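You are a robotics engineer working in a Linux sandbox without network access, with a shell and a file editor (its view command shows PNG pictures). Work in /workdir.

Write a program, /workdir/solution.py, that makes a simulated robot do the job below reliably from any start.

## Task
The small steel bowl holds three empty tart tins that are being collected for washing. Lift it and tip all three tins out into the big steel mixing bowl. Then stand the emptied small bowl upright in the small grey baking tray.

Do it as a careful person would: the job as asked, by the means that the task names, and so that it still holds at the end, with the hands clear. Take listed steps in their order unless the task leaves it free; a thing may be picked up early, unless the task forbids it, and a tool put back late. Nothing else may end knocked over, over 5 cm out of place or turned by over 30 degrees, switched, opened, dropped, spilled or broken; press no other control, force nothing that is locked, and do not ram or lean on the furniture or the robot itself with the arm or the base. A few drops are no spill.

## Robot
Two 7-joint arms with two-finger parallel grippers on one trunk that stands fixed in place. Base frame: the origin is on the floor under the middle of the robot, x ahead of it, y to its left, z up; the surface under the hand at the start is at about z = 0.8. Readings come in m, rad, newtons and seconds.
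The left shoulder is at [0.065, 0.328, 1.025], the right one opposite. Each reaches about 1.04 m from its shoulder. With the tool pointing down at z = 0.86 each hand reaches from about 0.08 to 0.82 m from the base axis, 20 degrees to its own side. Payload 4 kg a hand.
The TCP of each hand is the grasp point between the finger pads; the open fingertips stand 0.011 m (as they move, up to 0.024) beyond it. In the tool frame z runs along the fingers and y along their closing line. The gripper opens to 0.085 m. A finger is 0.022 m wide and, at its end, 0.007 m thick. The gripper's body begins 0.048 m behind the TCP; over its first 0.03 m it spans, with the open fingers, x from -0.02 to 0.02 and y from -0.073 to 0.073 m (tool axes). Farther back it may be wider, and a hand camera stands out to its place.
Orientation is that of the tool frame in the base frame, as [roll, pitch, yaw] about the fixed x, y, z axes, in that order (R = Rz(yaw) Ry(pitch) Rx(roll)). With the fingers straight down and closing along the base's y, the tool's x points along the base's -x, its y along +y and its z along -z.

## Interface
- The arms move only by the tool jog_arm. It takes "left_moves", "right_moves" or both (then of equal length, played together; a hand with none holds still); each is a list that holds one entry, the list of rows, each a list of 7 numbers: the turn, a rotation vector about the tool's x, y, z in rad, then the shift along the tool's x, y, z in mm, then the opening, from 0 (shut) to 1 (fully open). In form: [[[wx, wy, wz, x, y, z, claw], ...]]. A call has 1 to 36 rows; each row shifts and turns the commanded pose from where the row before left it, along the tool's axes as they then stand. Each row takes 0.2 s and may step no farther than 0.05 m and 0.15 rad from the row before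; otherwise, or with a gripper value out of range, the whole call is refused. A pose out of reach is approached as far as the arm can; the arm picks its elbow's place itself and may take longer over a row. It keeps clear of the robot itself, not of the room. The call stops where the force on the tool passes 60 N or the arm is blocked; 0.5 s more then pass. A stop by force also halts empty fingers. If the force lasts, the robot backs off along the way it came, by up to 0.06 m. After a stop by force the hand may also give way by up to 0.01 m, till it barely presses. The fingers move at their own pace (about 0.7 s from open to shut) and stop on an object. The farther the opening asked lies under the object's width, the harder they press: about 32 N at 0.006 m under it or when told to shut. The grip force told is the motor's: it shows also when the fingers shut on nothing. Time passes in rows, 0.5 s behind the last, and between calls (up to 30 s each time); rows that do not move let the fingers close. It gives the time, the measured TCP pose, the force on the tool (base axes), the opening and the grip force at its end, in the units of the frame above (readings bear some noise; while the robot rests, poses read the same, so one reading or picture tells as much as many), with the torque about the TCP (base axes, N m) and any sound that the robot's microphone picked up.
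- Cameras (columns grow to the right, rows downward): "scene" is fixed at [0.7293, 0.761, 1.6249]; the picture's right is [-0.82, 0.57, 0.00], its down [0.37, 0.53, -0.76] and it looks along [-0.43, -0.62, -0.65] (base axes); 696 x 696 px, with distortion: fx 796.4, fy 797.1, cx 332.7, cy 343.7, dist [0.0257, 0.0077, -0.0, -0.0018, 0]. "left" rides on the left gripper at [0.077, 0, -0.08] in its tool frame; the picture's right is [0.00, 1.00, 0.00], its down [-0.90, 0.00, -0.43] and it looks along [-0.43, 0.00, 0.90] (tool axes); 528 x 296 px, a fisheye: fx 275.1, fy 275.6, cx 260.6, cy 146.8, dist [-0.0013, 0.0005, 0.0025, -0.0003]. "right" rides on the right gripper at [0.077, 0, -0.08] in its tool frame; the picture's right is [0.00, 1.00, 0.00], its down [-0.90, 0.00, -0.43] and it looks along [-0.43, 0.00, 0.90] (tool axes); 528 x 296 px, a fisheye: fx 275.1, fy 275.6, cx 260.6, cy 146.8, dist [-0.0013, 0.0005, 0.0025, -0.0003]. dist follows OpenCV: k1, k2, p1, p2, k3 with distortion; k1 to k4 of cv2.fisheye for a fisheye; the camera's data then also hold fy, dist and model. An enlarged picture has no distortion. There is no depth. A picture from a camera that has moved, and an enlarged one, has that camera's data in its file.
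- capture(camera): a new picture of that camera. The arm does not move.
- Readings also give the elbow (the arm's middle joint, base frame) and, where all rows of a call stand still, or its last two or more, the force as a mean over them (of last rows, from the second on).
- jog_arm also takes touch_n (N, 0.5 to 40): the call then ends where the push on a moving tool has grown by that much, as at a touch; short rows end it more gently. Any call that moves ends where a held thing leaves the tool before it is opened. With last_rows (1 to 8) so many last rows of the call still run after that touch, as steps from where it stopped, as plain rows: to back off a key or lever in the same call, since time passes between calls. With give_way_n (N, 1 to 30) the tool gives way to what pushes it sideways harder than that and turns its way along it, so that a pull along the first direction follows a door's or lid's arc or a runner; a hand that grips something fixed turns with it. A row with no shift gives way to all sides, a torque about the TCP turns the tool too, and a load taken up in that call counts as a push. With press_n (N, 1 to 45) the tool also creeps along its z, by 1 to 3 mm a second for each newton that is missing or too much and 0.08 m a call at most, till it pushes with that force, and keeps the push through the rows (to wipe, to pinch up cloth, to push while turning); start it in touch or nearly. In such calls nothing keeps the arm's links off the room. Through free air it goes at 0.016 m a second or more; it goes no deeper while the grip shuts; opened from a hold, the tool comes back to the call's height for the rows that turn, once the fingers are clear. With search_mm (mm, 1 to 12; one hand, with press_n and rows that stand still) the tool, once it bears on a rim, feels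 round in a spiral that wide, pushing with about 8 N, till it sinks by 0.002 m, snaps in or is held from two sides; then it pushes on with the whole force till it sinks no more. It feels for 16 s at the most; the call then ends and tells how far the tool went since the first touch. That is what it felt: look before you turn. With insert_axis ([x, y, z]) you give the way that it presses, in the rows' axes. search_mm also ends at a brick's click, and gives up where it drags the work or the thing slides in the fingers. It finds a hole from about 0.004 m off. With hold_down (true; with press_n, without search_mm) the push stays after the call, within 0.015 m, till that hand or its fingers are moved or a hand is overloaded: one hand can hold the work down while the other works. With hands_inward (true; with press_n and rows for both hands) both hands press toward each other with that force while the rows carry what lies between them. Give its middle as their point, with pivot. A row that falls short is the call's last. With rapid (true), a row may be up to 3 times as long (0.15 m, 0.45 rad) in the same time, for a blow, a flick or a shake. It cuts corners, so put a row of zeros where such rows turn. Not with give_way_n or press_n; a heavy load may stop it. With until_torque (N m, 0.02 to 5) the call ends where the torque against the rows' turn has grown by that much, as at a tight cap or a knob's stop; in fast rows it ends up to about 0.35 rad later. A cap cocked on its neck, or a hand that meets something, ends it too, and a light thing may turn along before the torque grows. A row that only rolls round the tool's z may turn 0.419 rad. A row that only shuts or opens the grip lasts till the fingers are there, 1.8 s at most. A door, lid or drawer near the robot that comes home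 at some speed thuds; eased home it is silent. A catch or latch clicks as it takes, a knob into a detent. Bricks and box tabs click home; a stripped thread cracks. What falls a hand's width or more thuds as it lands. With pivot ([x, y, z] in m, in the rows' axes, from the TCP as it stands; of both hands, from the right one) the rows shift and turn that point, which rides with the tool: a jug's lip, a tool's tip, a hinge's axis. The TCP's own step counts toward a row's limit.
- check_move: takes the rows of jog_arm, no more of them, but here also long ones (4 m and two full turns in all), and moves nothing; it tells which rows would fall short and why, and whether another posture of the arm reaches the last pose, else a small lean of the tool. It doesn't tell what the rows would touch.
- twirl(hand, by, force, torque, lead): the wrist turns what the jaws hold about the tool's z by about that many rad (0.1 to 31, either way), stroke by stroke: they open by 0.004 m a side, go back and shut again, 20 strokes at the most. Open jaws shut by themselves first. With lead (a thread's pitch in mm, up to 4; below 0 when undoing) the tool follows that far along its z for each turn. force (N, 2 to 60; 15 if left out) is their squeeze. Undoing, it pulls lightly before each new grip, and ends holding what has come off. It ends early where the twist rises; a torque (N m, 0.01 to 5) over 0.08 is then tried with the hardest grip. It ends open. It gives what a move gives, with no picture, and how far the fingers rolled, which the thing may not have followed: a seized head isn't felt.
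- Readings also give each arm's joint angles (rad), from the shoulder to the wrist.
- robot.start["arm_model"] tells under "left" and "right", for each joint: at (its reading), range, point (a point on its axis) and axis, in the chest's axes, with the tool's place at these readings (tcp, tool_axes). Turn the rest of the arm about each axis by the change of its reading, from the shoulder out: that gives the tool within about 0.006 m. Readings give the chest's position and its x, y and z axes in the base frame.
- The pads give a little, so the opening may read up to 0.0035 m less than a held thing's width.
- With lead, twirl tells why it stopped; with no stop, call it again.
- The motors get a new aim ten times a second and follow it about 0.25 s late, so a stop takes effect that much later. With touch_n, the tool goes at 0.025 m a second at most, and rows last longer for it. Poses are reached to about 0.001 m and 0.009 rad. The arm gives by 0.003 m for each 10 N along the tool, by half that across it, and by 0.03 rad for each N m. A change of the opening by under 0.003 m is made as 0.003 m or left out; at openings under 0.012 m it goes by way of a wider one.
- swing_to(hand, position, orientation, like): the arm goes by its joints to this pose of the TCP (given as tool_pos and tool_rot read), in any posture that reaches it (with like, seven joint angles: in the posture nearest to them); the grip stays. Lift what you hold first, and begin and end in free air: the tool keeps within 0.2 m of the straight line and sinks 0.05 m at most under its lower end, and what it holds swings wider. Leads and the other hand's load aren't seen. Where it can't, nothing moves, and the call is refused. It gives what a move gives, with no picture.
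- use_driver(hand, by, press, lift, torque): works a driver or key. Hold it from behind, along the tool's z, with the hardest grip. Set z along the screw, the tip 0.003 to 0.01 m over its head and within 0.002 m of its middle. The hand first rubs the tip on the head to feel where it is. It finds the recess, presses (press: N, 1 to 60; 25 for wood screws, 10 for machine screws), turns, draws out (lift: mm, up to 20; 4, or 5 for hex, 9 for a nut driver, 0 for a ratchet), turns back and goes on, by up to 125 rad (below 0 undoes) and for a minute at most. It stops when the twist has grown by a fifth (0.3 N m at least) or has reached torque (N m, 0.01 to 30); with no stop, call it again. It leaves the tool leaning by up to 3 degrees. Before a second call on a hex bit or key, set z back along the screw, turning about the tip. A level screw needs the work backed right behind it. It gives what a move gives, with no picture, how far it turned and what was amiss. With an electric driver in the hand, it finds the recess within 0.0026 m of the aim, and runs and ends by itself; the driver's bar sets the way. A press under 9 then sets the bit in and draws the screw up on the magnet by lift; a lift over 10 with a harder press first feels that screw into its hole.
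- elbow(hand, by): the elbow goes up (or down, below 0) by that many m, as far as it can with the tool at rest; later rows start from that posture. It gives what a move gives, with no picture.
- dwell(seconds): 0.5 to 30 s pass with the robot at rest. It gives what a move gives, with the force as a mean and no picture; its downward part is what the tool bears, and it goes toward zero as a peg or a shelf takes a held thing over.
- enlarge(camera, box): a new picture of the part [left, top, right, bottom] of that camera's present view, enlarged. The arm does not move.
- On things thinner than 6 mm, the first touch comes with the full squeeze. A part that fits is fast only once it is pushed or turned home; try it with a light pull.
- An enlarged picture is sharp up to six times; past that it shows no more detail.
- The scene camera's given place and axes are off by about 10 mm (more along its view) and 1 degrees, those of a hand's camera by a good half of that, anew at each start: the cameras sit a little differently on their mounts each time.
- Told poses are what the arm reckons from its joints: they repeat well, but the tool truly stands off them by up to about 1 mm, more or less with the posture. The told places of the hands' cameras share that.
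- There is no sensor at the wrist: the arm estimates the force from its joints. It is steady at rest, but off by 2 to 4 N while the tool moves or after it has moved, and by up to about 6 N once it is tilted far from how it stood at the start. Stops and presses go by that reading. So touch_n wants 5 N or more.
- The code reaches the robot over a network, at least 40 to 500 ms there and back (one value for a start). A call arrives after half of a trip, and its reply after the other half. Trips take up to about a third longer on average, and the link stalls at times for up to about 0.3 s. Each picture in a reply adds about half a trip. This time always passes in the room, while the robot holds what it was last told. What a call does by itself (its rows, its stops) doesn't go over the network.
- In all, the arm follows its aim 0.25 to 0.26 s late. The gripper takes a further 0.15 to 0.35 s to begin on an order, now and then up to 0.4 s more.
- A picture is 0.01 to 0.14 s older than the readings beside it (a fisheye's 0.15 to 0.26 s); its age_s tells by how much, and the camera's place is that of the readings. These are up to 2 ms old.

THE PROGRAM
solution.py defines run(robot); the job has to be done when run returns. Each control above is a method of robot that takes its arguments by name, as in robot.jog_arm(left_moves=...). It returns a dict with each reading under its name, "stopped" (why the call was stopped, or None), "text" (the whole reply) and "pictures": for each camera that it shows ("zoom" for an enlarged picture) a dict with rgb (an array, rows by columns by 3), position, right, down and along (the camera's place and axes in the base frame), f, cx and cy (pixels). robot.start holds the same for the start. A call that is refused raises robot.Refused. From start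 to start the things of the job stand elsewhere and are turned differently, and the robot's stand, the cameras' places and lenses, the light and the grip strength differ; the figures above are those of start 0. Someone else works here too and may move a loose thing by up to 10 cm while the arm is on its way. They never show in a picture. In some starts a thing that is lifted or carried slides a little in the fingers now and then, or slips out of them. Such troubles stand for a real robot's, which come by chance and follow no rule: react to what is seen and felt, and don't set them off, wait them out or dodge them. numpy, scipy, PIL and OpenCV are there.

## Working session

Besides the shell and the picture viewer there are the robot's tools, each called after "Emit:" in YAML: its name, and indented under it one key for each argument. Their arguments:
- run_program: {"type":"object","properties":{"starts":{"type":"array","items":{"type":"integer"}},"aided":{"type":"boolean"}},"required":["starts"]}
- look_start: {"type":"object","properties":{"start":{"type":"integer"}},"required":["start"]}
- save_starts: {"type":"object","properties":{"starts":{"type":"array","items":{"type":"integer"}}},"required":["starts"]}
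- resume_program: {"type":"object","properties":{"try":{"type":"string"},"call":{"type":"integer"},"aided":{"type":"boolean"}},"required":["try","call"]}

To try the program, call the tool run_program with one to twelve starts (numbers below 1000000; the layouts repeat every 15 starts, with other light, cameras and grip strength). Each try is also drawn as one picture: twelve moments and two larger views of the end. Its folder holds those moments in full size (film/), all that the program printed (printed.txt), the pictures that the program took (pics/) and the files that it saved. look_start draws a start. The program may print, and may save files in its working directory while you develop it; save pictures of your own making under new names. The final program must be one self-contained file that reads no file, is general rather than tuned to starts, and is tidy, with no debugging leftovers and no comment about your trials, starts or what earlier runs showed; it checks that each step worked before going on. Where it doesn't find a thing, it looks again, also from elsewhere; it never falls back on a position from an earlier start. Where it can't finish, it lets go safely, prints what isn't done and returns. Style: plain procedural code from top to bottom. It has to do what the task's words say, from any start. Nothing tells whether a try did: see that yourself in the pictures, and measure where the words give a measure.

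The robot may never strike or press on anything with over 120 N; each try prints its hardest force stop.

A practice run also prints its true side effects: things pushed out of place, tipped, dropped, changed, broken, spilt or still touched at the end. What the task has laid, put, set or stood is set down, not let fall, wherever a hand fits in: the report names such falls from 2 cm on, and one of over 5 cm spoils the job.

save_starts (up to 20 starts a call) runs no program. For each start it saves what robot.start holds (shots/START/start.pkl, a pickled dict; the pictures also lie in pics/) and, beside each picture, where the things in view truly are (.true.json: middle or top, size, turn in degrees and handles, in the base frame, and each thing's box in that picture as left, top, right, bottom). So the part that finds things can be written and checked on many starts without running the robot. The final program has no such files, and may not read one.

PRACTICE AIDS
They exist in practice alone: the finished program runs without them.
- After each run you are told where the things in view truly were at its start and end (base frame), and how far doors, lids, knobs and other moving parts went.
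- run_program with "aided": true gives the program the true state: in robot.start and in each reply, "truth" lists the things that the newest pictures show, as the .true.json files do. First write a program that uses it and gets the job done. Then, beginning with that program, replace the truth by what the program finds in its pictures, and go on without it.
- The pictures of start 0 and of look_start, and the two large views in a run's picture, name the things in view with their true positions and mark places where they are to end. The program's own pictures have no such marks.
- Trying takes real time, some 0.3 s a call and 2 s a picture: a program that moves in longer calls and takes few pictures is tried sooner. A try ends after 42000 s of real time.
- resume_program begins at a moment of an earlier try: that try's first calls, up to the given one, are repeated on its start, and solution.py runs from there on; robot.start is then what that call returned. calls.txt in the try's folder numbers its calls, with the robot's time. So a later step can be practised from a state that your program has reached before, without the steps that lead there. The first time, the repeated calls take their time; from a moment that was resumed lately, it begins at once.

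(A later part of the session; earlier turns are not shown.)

View /workdir/dev/scenes0.png

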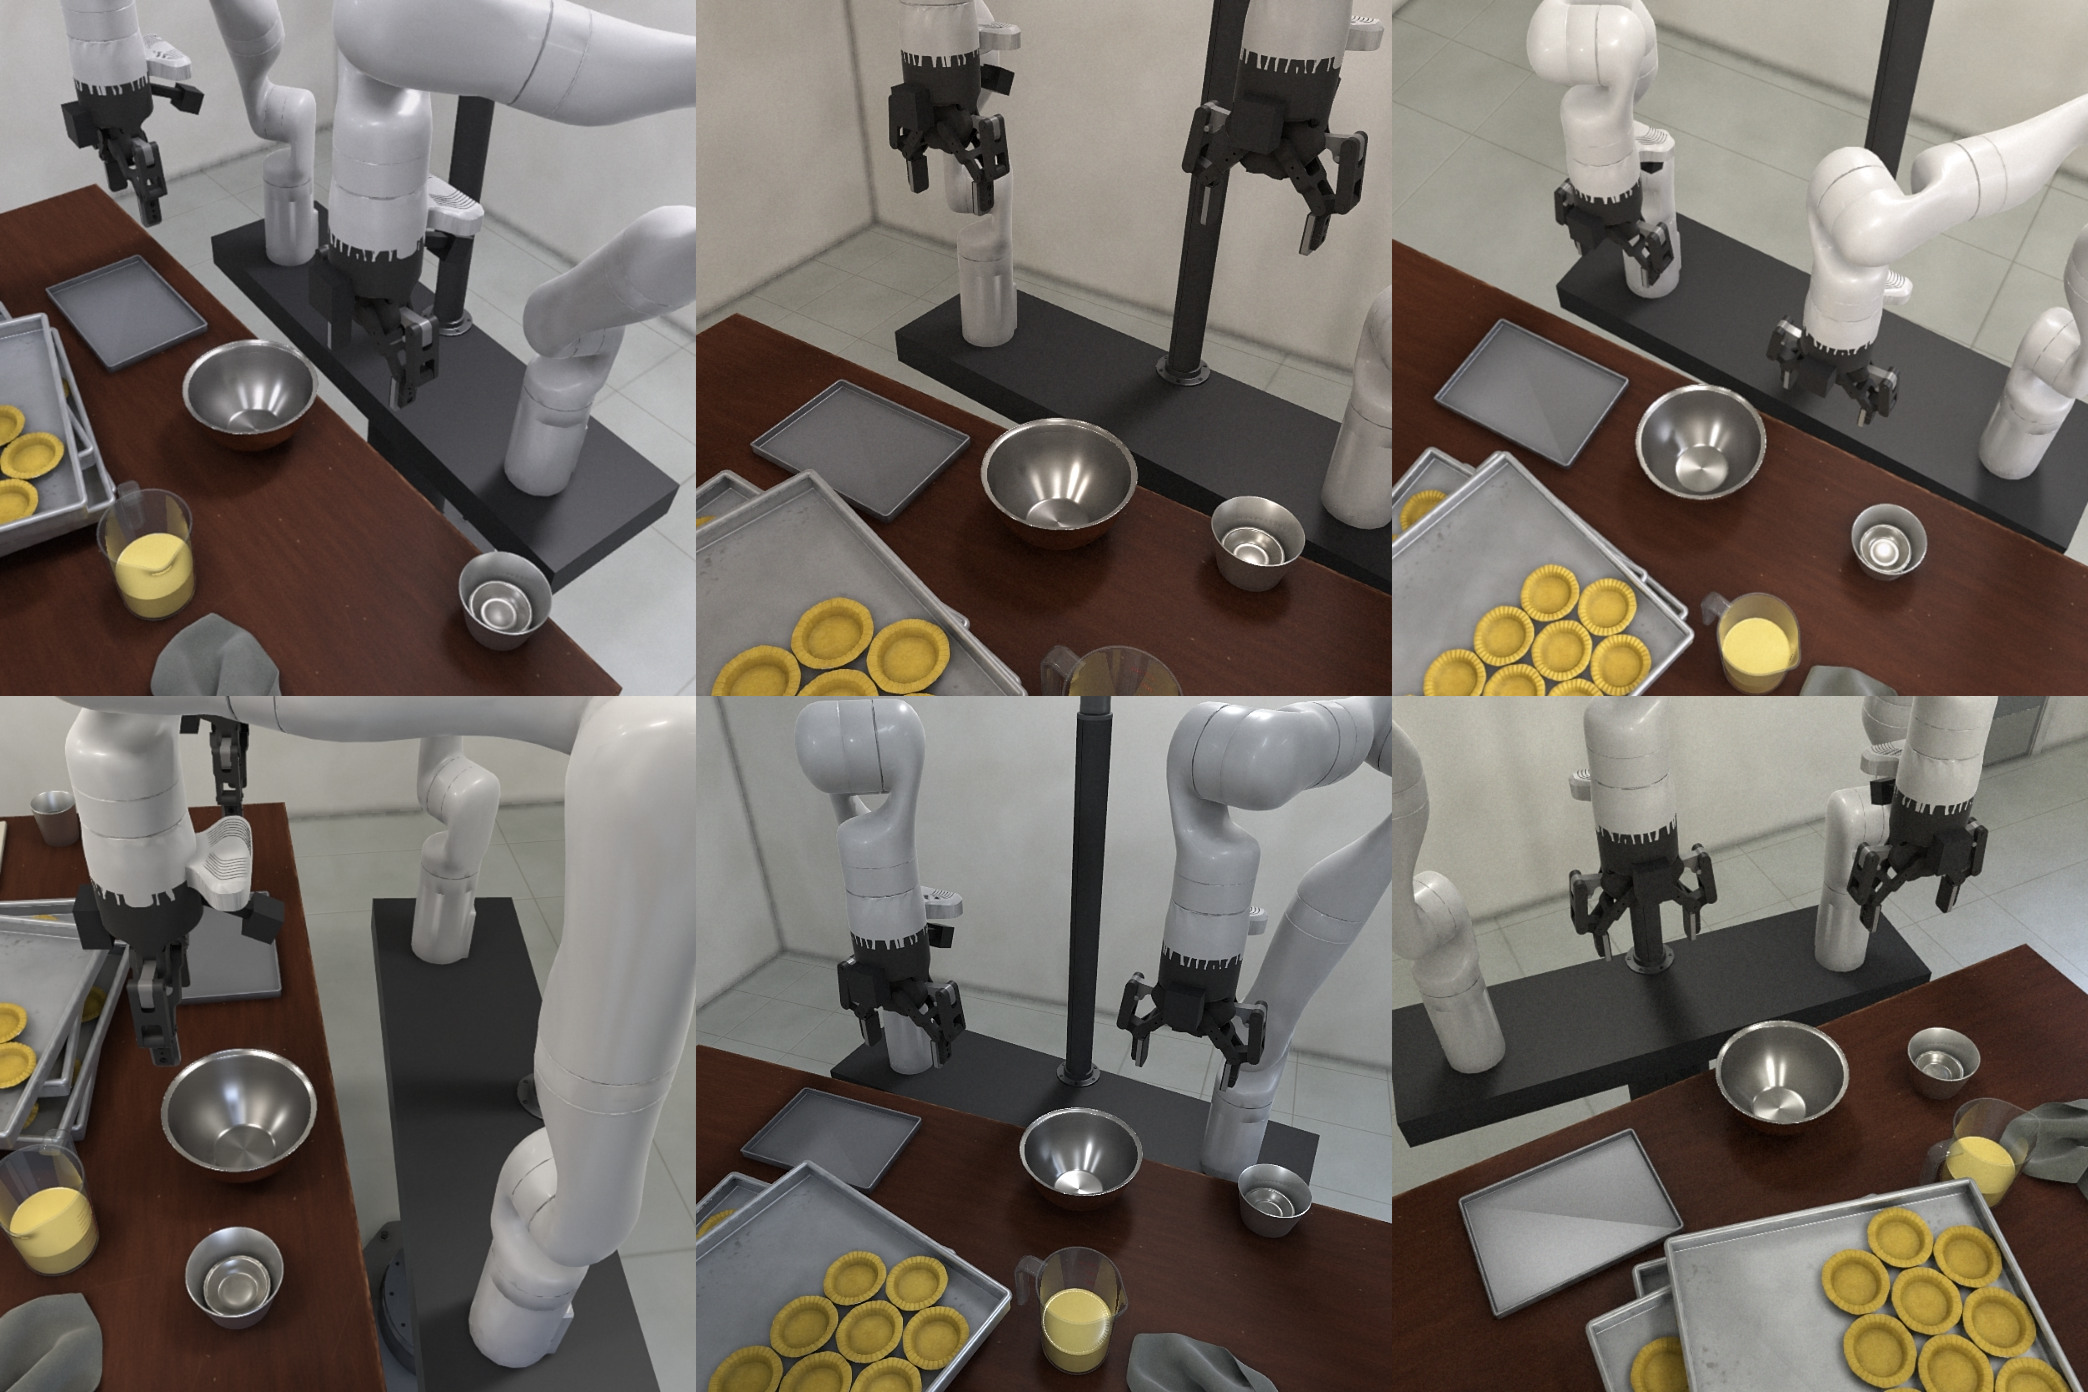

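View /workdir/dev/scenes1.png

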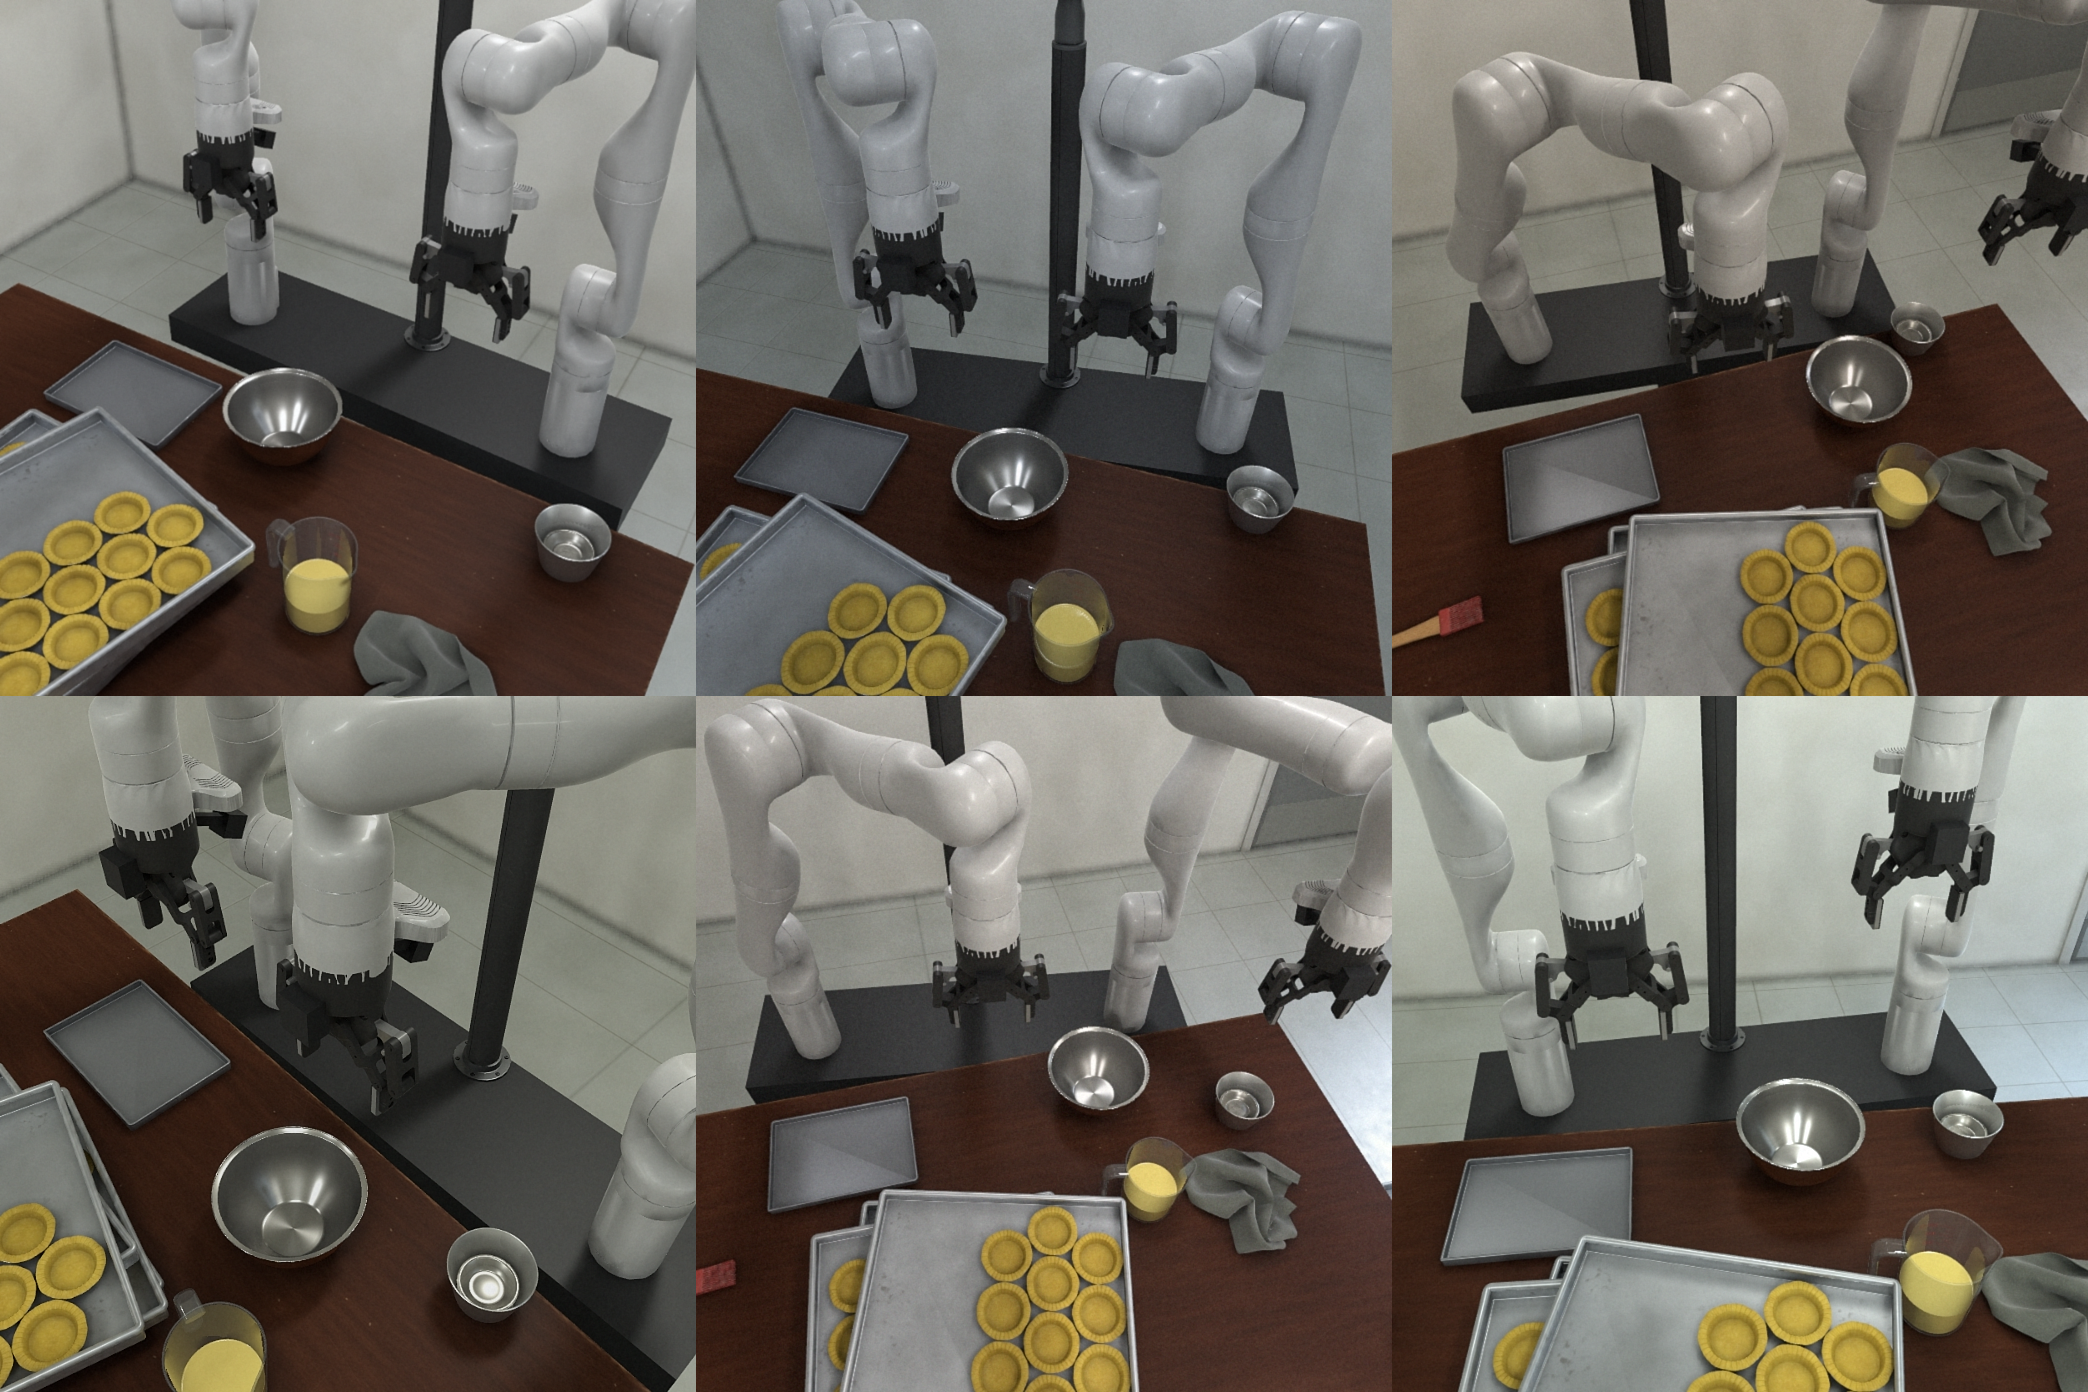

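View /workdir/dev/scenes2.png

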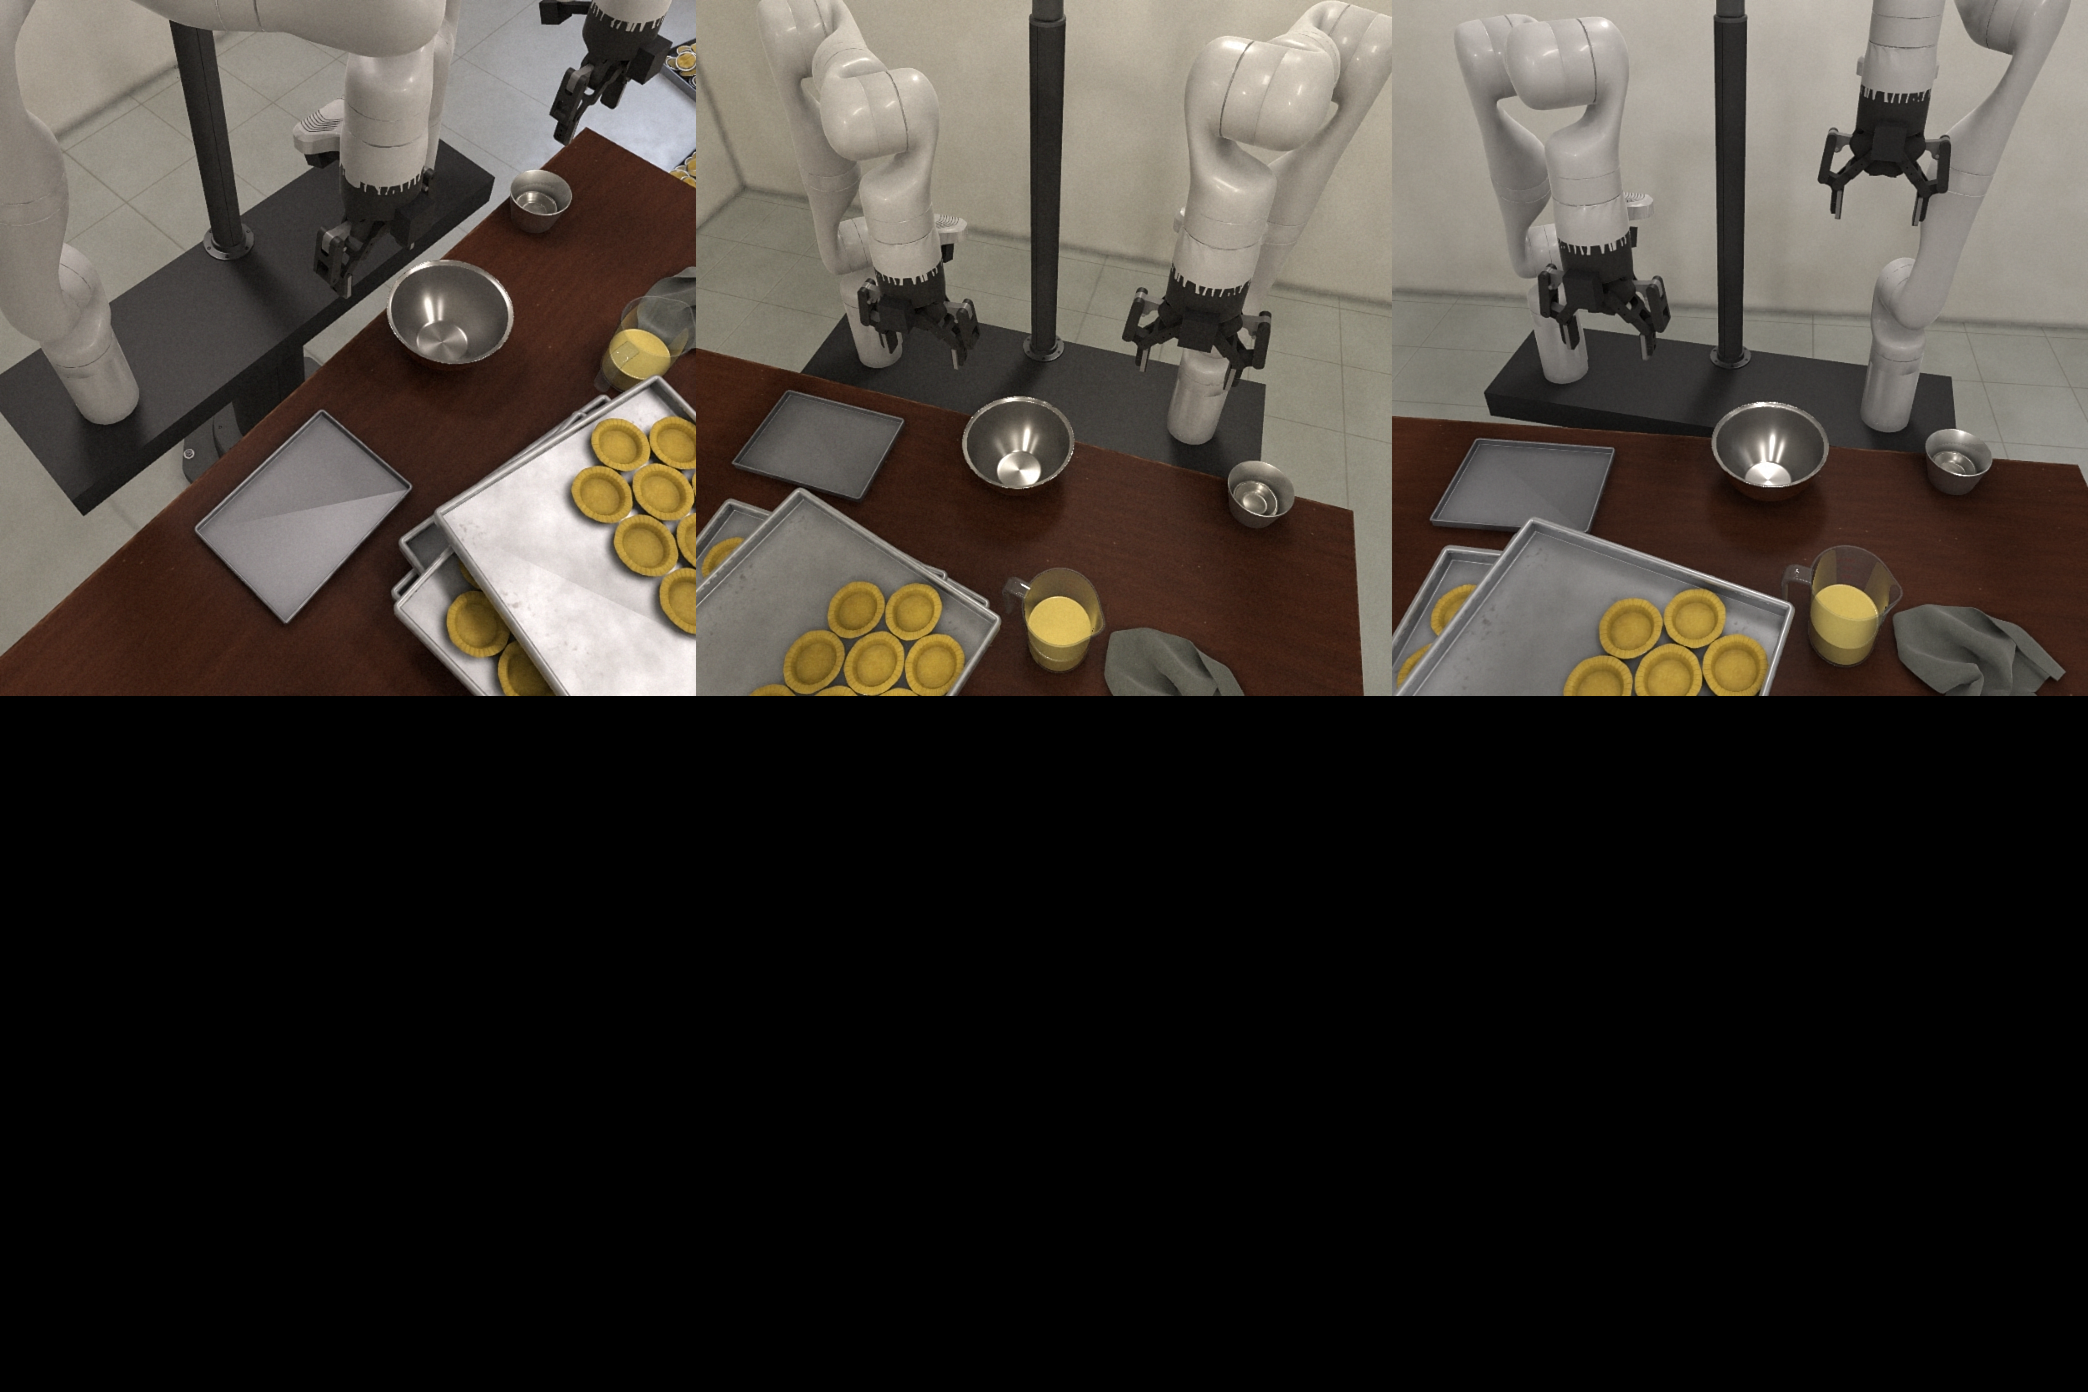

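```bash
cd /workdir; cat > dev/base.py <<'E'
import numpy as np, cv2, pickle
from scipy.spatial.transform import Rotation as Rot

def pose_of(r, hand):
    return np.array(r[hand+'_tool_pos'], float), Rot.from_euler('xyz', r[hand+'_tool_rot']).as_matrix()

def rows_to(p, R, way, claw, step=0.04, turn=0.12):
    rows=[]
    for q, S in way:
        w = Rot.from_matrix(R.T@S).as_rotvec()
        n = max(1, int(np.ceil(max(np.linalg.norm(q-p)/step, np.linalg.norm(w)/turn))))
        d=(q-p)/n
        for i in range(n):
            rows.append([*map(float,w/n), *map(float,R.T@d*1000), float(claw)])
            R = R@Rot.from_rotvec(w/n).as_matrix()
        p=q
    return rows

def down(yaw=0, pitch=0):
    return Rot.from_euler('z',yaw).as_matrix()@Rot.from_euler('y',pitch).as_matrix()@np.diag([-1.,1,-1])
E
cat dev/base.py > solution.py; cat >> solution.py <<'E'
def run(robot):
    r=robot.start
    print([k for k in r])
    T={t['name']:t for t in r['truth']} if isinstance(r['truth'],list) else r['truth']
    print(T.keys())
    b=np.array(T['small steel bowl']['centre'])
    log=[]
    def go(hand,q,S,claw=1):
        nonlocal r
        p,R=pose_of(r,hand)
        rows=rows_to(p,R,[(np.array(q),S)],claw)
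        for i in range(0,len(rows),36):
            r=robot.jog_arm(**{hand+'_moves':[rows[i:i+36]]})
        print(r['text'], list(r.get('pictures',{})))
        print('err',pose_of(r,hand)[0]-q, Rot.from_matrix(pose_of(r,hand)[1].T@S).as_rotvec())
        log.append(r)
    go('left',[b[0]+0.0,b[1],1.0],down(0,0.44))
    c=robot.capture(camera='left'); log.append(c); print(c['text'])
    z=robot.enlarge(camera='left',box=[150,0,370,220]); log.append(z); print(z['text'], {k:v for k,v in z['pictures']['zoom'].items() if k!='rgb'})
    p,R=pose_of(r,'left')
    print(robot.check_move(left_moves=[[[0,0,0,0,0,50,1],[0,0,0,-900,0,0,1]]]))
    go('left',[b[0]+0.03,b[1],0.92],down(0,0))
    z=robot.enlarge(camera='left',box=[116,0,412,296]); log.append(z)
    z=robot.enlarge(camera='scene',box=[400,400,696,696]); log.append(z)
    go('left',[b[0]+0.12,b[1]-0.1,1.0],down(0,0),0)
    go('right',[0.42,b[1]-0.36,1.1],down(np.pi/2,-1.1))
    log.append(robot.capture(camera='right'))
    log.append(robot.capture(camera='scene'))
    log.append(robot.capture(camera='left'))
    pickle.dump(log,open('log.pkl','wb'))
E
```

```text
(no output)
```

Emit:
run_program:
  starts: [0]
  aided: true

```text
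start 0: the program ran to its end; ended at 14 s after 12 calls; force stops 0; side effects: none; picture: runs/002_start0/film.png
truly, at the start (base frame, m): small steel bowl middle [0.3, 0.489, 0.83], turned 52.0 degrees; steel mixing bowl middle [0.38, 0.082, 0.845], turned 81.0 degrees; bright tart tin middle [0.3, 0.489, 0.819], turned 53.0 degrees; small baking tray top [0.422, -0.26, 0.803], turned 92.0 degrees; tart shell middle [0.661, 0.058, 0.901], turned -30.0 degrees; tart shell middle [0.684, -0.012, 0.901], turned 157.0 degrees; tart shell middle [0.606, -0.102, 0.841], turned 29.0 degrees; tart shell middle [0.625, 0.023, 0.841], turned 146.0 degrees; tart shell middle [0.732, 0.043, 0.901], turned -90.0 degrees; custard jug middle [0.596, 0.224, 0.86], turned -98.0 degrees; tart shell middle [0.71, 0.112, 0.901], turned -52.0 degrees; tart shell middle [0.631, -0.171, 0.841], turned 59.0 degrees; tart shell middle [0.754, -0.028, 0.901], turned -175.0 degrees; tart shell middle [0.671, 0.08, 0.841], turned 97.0 degrees; tart shell middle [0.675, -0.226, 0.871], turned -26.0 degrees; grey rag middle [0.638, 0.4, 0.813], its own corners [[0.67, 0.388, 0.801], [0.66, 0.469, 0.816], [0.624, 0.488, 0.817], [0.582, 0.324, 0.801]], 35% lying open
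truly, at the end (base frame, m): small steel bowl middle [0.3, 0.489, 0.83], turned 52.0 degrees; steel mixing bowl middle [0.38, 0.082, 0.845], turned 81.0 degrees; bright tart tin middle [0.3, 0.489, 0.811], turned 52.0 degrees; browned tart tin middle [0.3, 0.489, 0.815], turned 52.0 degrees; bright tart tin middle [0.3, 0.489, 0.819], turned 53.0 degrees; small baking tray top [0.422, -0.26, 0.803], turned 92.0 degrees; custard jug middle [0.596, 0.224, 0.86], turned -98.0 degrees; grey rag middle [0.638, 0.4, 0.813], its own corners [[0.67, 0.388, 0.801], [0.66, 0.469, 0.816], [0.624, 0.488, 0.817], [0.582, 0.324, 0.801]], 35% lying open; tart shell middle [0.661, 0.058, 0.901], turned -30.0 degrees; tart shell middle [0.625, 0.023, 0.841], turned 146.0 degrees; tart shell middle [0.71, 0.112, 0.901], turned -52.0 degrees; tart shell middle [0.638, -0.035, 0.871], turned -174.0 degrees; tart shell middle [0.684, -0.012, 0.901], turned 157.0 degrees; tart shell middle [0.671, 0.08, 0.841], turned 97.0 degrees; tart shell middle [0.732, 0.043, 0.901], turned -90.0 degrees; tart shell middle [0.606, -0.102, 0.841], turned 29.0 degrees
.138, -0.005, 3.14]
left_wrist_force: [0.5, 0.3, 0.6]
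left_torque: [0.15, -0.07, 0.31]
left_gripper_width: 0.0851
left_gripper_force: 0.1
left_joint angles: [1.634, -1.051, 1.272, 2.133, 0.979, 1.527, 2.452]
left_elbow: [0.0928, 0.6908, 1.2391]
right_tool_pos: [0.4595, -0.0164, 1.1511]
right_tool_rot: [3.142, 0.0, 3.141]
right_wrist_force: [2.4, 0.1, 1.3]
right_torque: [-0.05, 0.28, -0.09]
right_gripper_width: 0.0851
right_gripper_force: 0.1
right_joint angles: [0.646, 0.499, -0.037, 0.86, 0.017, 1.782, 2.468]
right_elbow: [0.2238, -0.2132, 1.3941]
left joints allow a turn about the tool's z of: [0.873, -6.283]
chest position: [0.0, 0.0, 1.0247]
chest axes: [[1.0, 0.0, 0.0], [0.0, 1.0, 0.0], [0.0, 0.0, 1.0]] []
err [ 0.0008 -0.0007 -0.0003] [ 0.00359663 -0.00499713 -0.00160163]
t: 7.5
left_tool_pos: [0.4192, 0.3894, 1.0013]
left_tool_rot: [3.14, 0.002, -3.14]
left_wrist_force: [1.1, -0.1, -0.4]
left_torque: [0.28, 0.12, 0.06]
left_gripper_width: 0.0
left_gripper_force: 25.9
left_joint angles: [1.995, -0.866, 1.321, 1.834, 0.833, 1.583, 2.356]
left_elbow: [0.2, 0.614, 1.3018]
right_tool_pos: [0.4596, -0.0165, 1.1512]
right_tool_rot: [3.142, 0.0, 3.141]
right_wrist_force: [1.3, 1.1, 1.3]
right_torque: [-0.22, 0.17, -0.07]
right_gripper_width: 0.0851
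right_gripper_force: 0.0
right_joint angles: [0.646, 0.497, -0.037, 0.862, 0.019, 1.782, 2.468]
right_elbow: [0.224, -0.214, 1.3951]
left joints allow a turn about the tool's z of: [1.047, -6.283]
chest position: [0.0, 0.0, 1.0247]
chest axes: [[1.0, -0.0001, 0.0], [0.0001, 1.0, 0.0], [0.0, 0.0, 1.0]] []
err [-0.0008  0.0004  0.0013] [0.00159425 0.00199873 0.00159425]
t: 12.2
left_tool_pos: [0.4192, 0.3899, 1.001]
left_tool_rot: [3.141, 0.004, -3.14]
left_wrist_force: [-0.1, -0.7, -0.5]
left_torque: [0.42, 0.01, 0.22]
left_gripper_width: 0.0
left_gripper_force: 25.9
left_joint angles: [1.993, -0.867, 1.321, 1.836, 0.834, 1.581, 2.356]
left_elbow: [0.1989, 0.6149, 1.3019]
right_tool_pos: [0.4198, 0.1293, 1.1001]
right_tool_rot: [-3.142, 1.1, -1.569]
right_wrist_force: [1.9, 0.4, 0.7]
right_torque: [0.08, 0.06, 0.34]
right_gripper_width: 0.0851
right_gripper_force: 0.0
right_joint angles: [-0.271, 1.257, -1.908, 1.796, 1.255, 0.714, 3.06]
right_elbow: [0.4399, -0.4499, 1.16]
right joints allow a turn about the tool's z of: [6.283, 0.0]
chest position: [0.0, 0.0, 1.0247]
chest axes: [[1.0, 0.0, 0.0], [0.0, 1.0, 0.0], [0.0, 0.0, 1.0]] []
err [-2.e-04  3.e-04  1.e-04] [ 2.00824605e-03 -1.65954335e-07  8.14806900e-04]
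```

```bash
cd /workdir; ls -R runs/002_start0; cat runs/002_start0/calls.txt | cut -c1-200; grep -v -E '^(left_|right_|chest)' runs/002_start0/printed.txt | cut -c1-900
```

```text
runs/002_start0:
calls.txt
film
film.png
log.pkl
pics
printed.txt
solution.py

runs/002_start0/film:
00_0s.png
01_0s.png
02_5s.png
03_5s.png
04_5s.png
05_12s.png
06_12s.png
07_13s.png
08_13s.png
09_13s.png
10_14s.png
11_14s.png

runs/002_start0/pics:
000_left.json
000_left.png
000_right.json
000_right.png
000_scene.json
000_scene.png
002_left.json
002_left.png
003_zoom.json
003_zoom.png
006_zoom.json
006_zoom.png
008_zoom.json
008_zoom.png
012_right.json
012_right.png
013_scene.json
013_scene.png
014_left.json
014_left.png
1 2.0 s jog_arm
2 2.3 s capture
3 2.8 s enlarge
4 3.2 s check_move
5 4.8 s jog_arm
6 5.1 s enlarge
7 5.6 s enlarge
8 7.5 s jog_arm
9 12.2 s jog_arm
10 12.5 s capture
11 13.0 s capture
12 13.4 s capture
['stopped', 'text', 't', 'left_tool_pos', 'left_tool_rot', 'left_wrist_force', 'left_torque', 'left_gripper_width', 'left_gripper_force', 'left_joint angles', 'left_elbow', 'right_tool_pos', 'right_tool_rot', 'right_wrist_force', 'right_torque', 'right_gripper_width', 'right_gripper_force', 'right_joint angles', 'right_elbow', 'chest position', 'chest axes', 'truth', 'pictures', 'arm_model']
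dict_keys(['small steel bowl', 'steel mixing bowl', 'bright tart tin', 'small baking tray', 'tart shell', 'custard jug', 'grey rag'])
t: 2.0
left joints allow a turn about the tool's z of: [0.524, -6.283]
err [-1.e-03 -2.e-04  1.e-04] [-2.27102733e-03  1.14747196e-06  1.44095581e-03]
taken
2.03 times; it has an f, cx and cy of its own {'position': array([0.264 , 0.4884, 1.1056]), 'right': array([-1.9e-03,  1.0e+00, -3.0e-04]), 'down': array([1.    , 0.0019, 0.0058]), 'along': array([ 5.8e-03, -3.0e-04, -1.0e+00]), 'f': 559.4, 'cx': 265.5, 'cy': 359.1, 'age_s': 0.171}
{'stopped': None, 'text': 'left hand would fall short: row 2 (row 2: joint 6, 7 at its end (1 is at the shoulder); short by 0.521 m and 0.0 rad; no clear posture reaches the last pose from here)', 'left hand would fall short': 'row 2 (row 2: joint 6, 7 at its end (1 is at the shoulder); short by 0.521 m and 0.0 rad; no clear posture reaches the last pose from here)', 'truth': [{'name': 'small steel bowl', 'centre': [0.3, 0.489, 0.83], 'size': [0.1, 0.098, 0.061], 'yaw': 52.0, 'tilt': 0, 'foot_top_z': [0.8, 0.861]}, {'name': 'steel mixing bowl', 'centre': [0.38, 0.082, 0.845], 'size': [0.18, 0.177, 0.09], 'yaw': 81.0, 'tilt': 0, 'foot_top_z': [0.8, 0.89]}, {'name': 'bright tart tin', 'centre': [0.3, 0.489, 0.819], 'size': [0.068, 0.071, 0.013], 'yaw': 53.0, 'tilt': 0, 'foot_top_z': [0.812, 0.826]}, {'name': 'small baking tray', 'top': [0.422, -0.26, 0.803], 'size': [0.22, 0.15], 'yaw': 92
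t: 4.8
left joints allow a turn about the tool's z of: [0.873, -6.283]
err [ 0.0008 -0.0007 -0.0003] [ 0.00359663 -0.00499713 -0.00160163]
t: 7.5
left joints allow a turn about the tool's z of: [1.047, -6.283]
err [-0.0008  0.0004  0.0013] [0.00159425 0.00199873 0.00159425]
t: 12.2
right joints allow a turn about the tool's z of: [6.283, 0.0]
err [-2.e-04  3.e-04  1.e-04] [ 2.00824605e-03 -1.65954335e-07  8.14806900e-04]
```

```bash
cd /workdir; cat > dev/mont.py <<'E'
import sys
from PIL import Image
out,cols,h=sys.argv[1],int(sys.argv[2]),int(sys.argv[3])
ims=[Image.open(f).convert('RGB') for f in sys.argv[4:]]
ims=[i.resize((int(i.width*h/i.height),h),Image.LANCZOS) for i in ims]
rows=[ims[i:i+cols] for i in range(0,len(ims),cols)]
W=Image.new('RGB',(max(sum(i.width for i in r) for r in rows),h*len(rows)))
for k,r in enumerate(rows):
    x=0
    for i in r: W.paste(i,(x,k*h)); x+=i.width
W.save(out)
E
P=runs/002_start0/pics; python3 -c "
from PIL import Image;import glob
for f in sorted(glob.glob('$P/*.png')): print(f,Image.open(f).size)"; python3 dev/mont.py dev/m.png 3 450 $P/003_zoom.png $P/006_zoom.png $P/008_zoom.png $P/012_right.png $P/014_left.png
```

```text
runs/002_start0/pics/000_left.png (528, 296)
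runs/002_start0/pics/000_right.png (528, 296)
runs/002_start0/pics/000_scene.png (696, 696)
runs/002_start0/pics/002_left.png (528, 296)
runs/002_start0/pics/003_zoom.png (528, 528)
runs/002_start0/pics/006_zoom.png (528, 528)
runs/002_start0/pics/008_zoom.png (696, 696)
runs/002_start0/pics/012_right.png (528, 296)
runs/002_start0/pics/013_scene.png (696, 696)
runs/002_start0/pics/014_left.png (528, 296)
```

View /workdir/dev/m.png

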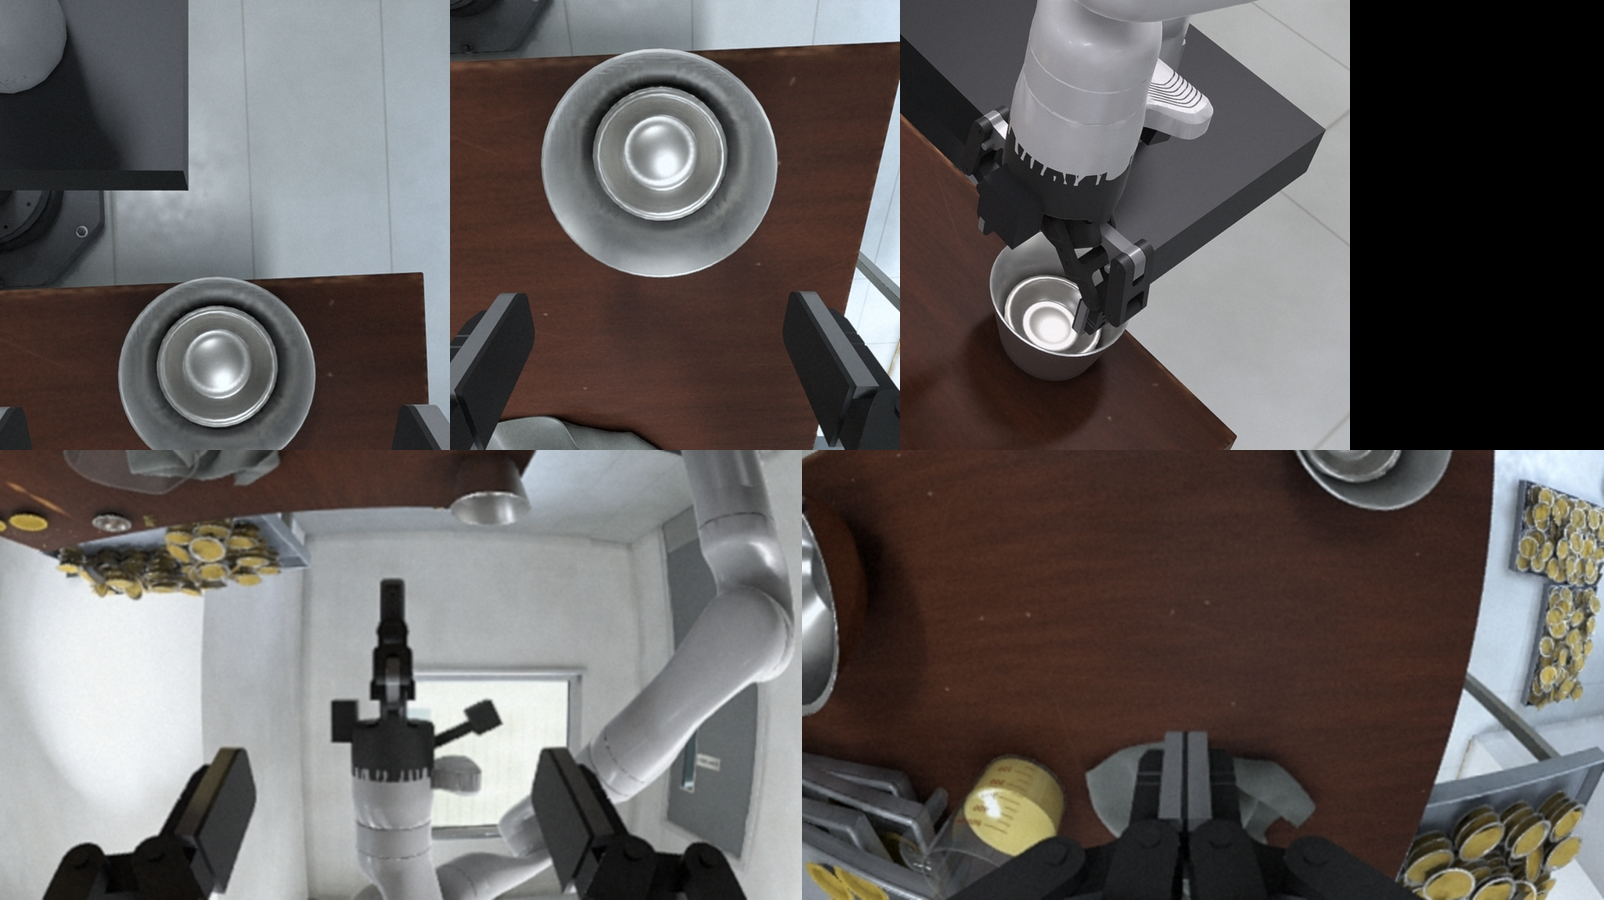

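```bash
cd /workdir; cat > dev/cam.py <<'E'
import numpy as np, cv2
def project(cam, P):
    d = np.asarray(P,float) - cam['position']
    x, y, z = d@cam['right'], d@cam['down'], d@cam['along']
    k = cam.get('dist', np.zeros(5))
    if cam.get('model') == 'fisheye':
        r = np.hypot(x, y)+1e-12
        t = np.arctan2(r, z)
        s = t*(1+k[0]*t**2+k[1]*t**4+k[2]*t**6+k[3]*t**8)/r
        u, v = x*s, y*s
    else:
        x, y = x/z, y/z
        r2 = x*x+y*y
        s = 1+k[0]*r2+k[1]*r2**2+k[4]*r2**3
        u = x*s+2*k[2]*x*y+k[3]*(r2+2*x*x); v = y*s+k[2]*(r2+2*y*y)+2*k[3]*x*y
    return np.stack([cam['cx']+cam['f']*u, cam['cy']+cam.get('fy',cam['f'])*v],-1)
E
cat > dev/t1.py <<'E'
import sys; sys.path.insert(0,'dev')
from cam import *; from base import *
log=pickle.load(open('runs/002_start0/log.pkl','rb'))
r=log[-3]; cam=r['pictures']['right']
p,R=pose_of(log[-4],'left')
# rectify to the tool's x-z plane
xs=np.arange(-0.12,0.14,0.0004); zs=np.arange(-0.3,0.05,0.0004)
X,Z=np.meshgrid(xs,zs)
uv=project(cam,p+X[...,None]*R[:,0]+Z[...,None]*R[:,2]).astype(np.float32)
im=cv2.remap(cam['rgb'],uv[...,0],uv[...,1],cv2.INTER_CUBIC)
for v in np.arange(-0.12,0.14,0.02):
    c=int((v+0.12)/0.0004); cv2.line(im,(c,0),(c,2000),(255,0,0),1); cv2.putText(im,'%d'%round(v*1000),(c,12),0,0.4,(0,0,255))
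for v in np.arange(-0.3,0.05,0.02):
    c=int((v+0.3)/0.0004); cv2.line(im,(0,c),(2000,c),(255,0,0),1); cv2.putText(im,'%d'%round(v*1000),(0,c),0,0.4,(0,0,255))
cv2.imwrite('dev/a.png',im[...,::-1])
# bowl profile from that side view
b=np.array([0.3,0.489,0.8]); v=b-cam['position']; t=np.array([v[1],-v[0],0]); t/=np.linalg.norm(t)
xs=np.arange(-0.07,0.07,0.0002); zs=np.arange(0.1,-0.04,-0.0002)
X,Z=np.meshgrid(xs,zs)
ims=[]
for cam in [cam, log[5]['pictures']['zoom']]:
    v=b-cam['position']; t=np.array([v[1],-v[0],0]); t/=np.linalg.norm(t)
    uv=project(cam,b+X[...,None]*t+Z[...,None]*np.array([0,0,1.])).astype(np.float32)
    im=cv2.remap(cam['rgb'],uv[...,0],uv[...,1],cv2.INTER_CUBIC)
    im=(255*(im/255.)**0.6).astype(np.uint8)
    for k in range(0,700,50): cv2.line(im,(k,0),(k,700),(255,255,0),1); cv2.line(im,(0,k),(700,k),(255,255,0),1)
    ims.append(im)
cv2.imwrite('dev/b.png',np.hstack(ims)[...,::-1])
E
python3 dev/t1.py; python3 dev/mont.py dev/m.png 2 700 dev/a.png dev/b.png
```

```text
(no output)
```

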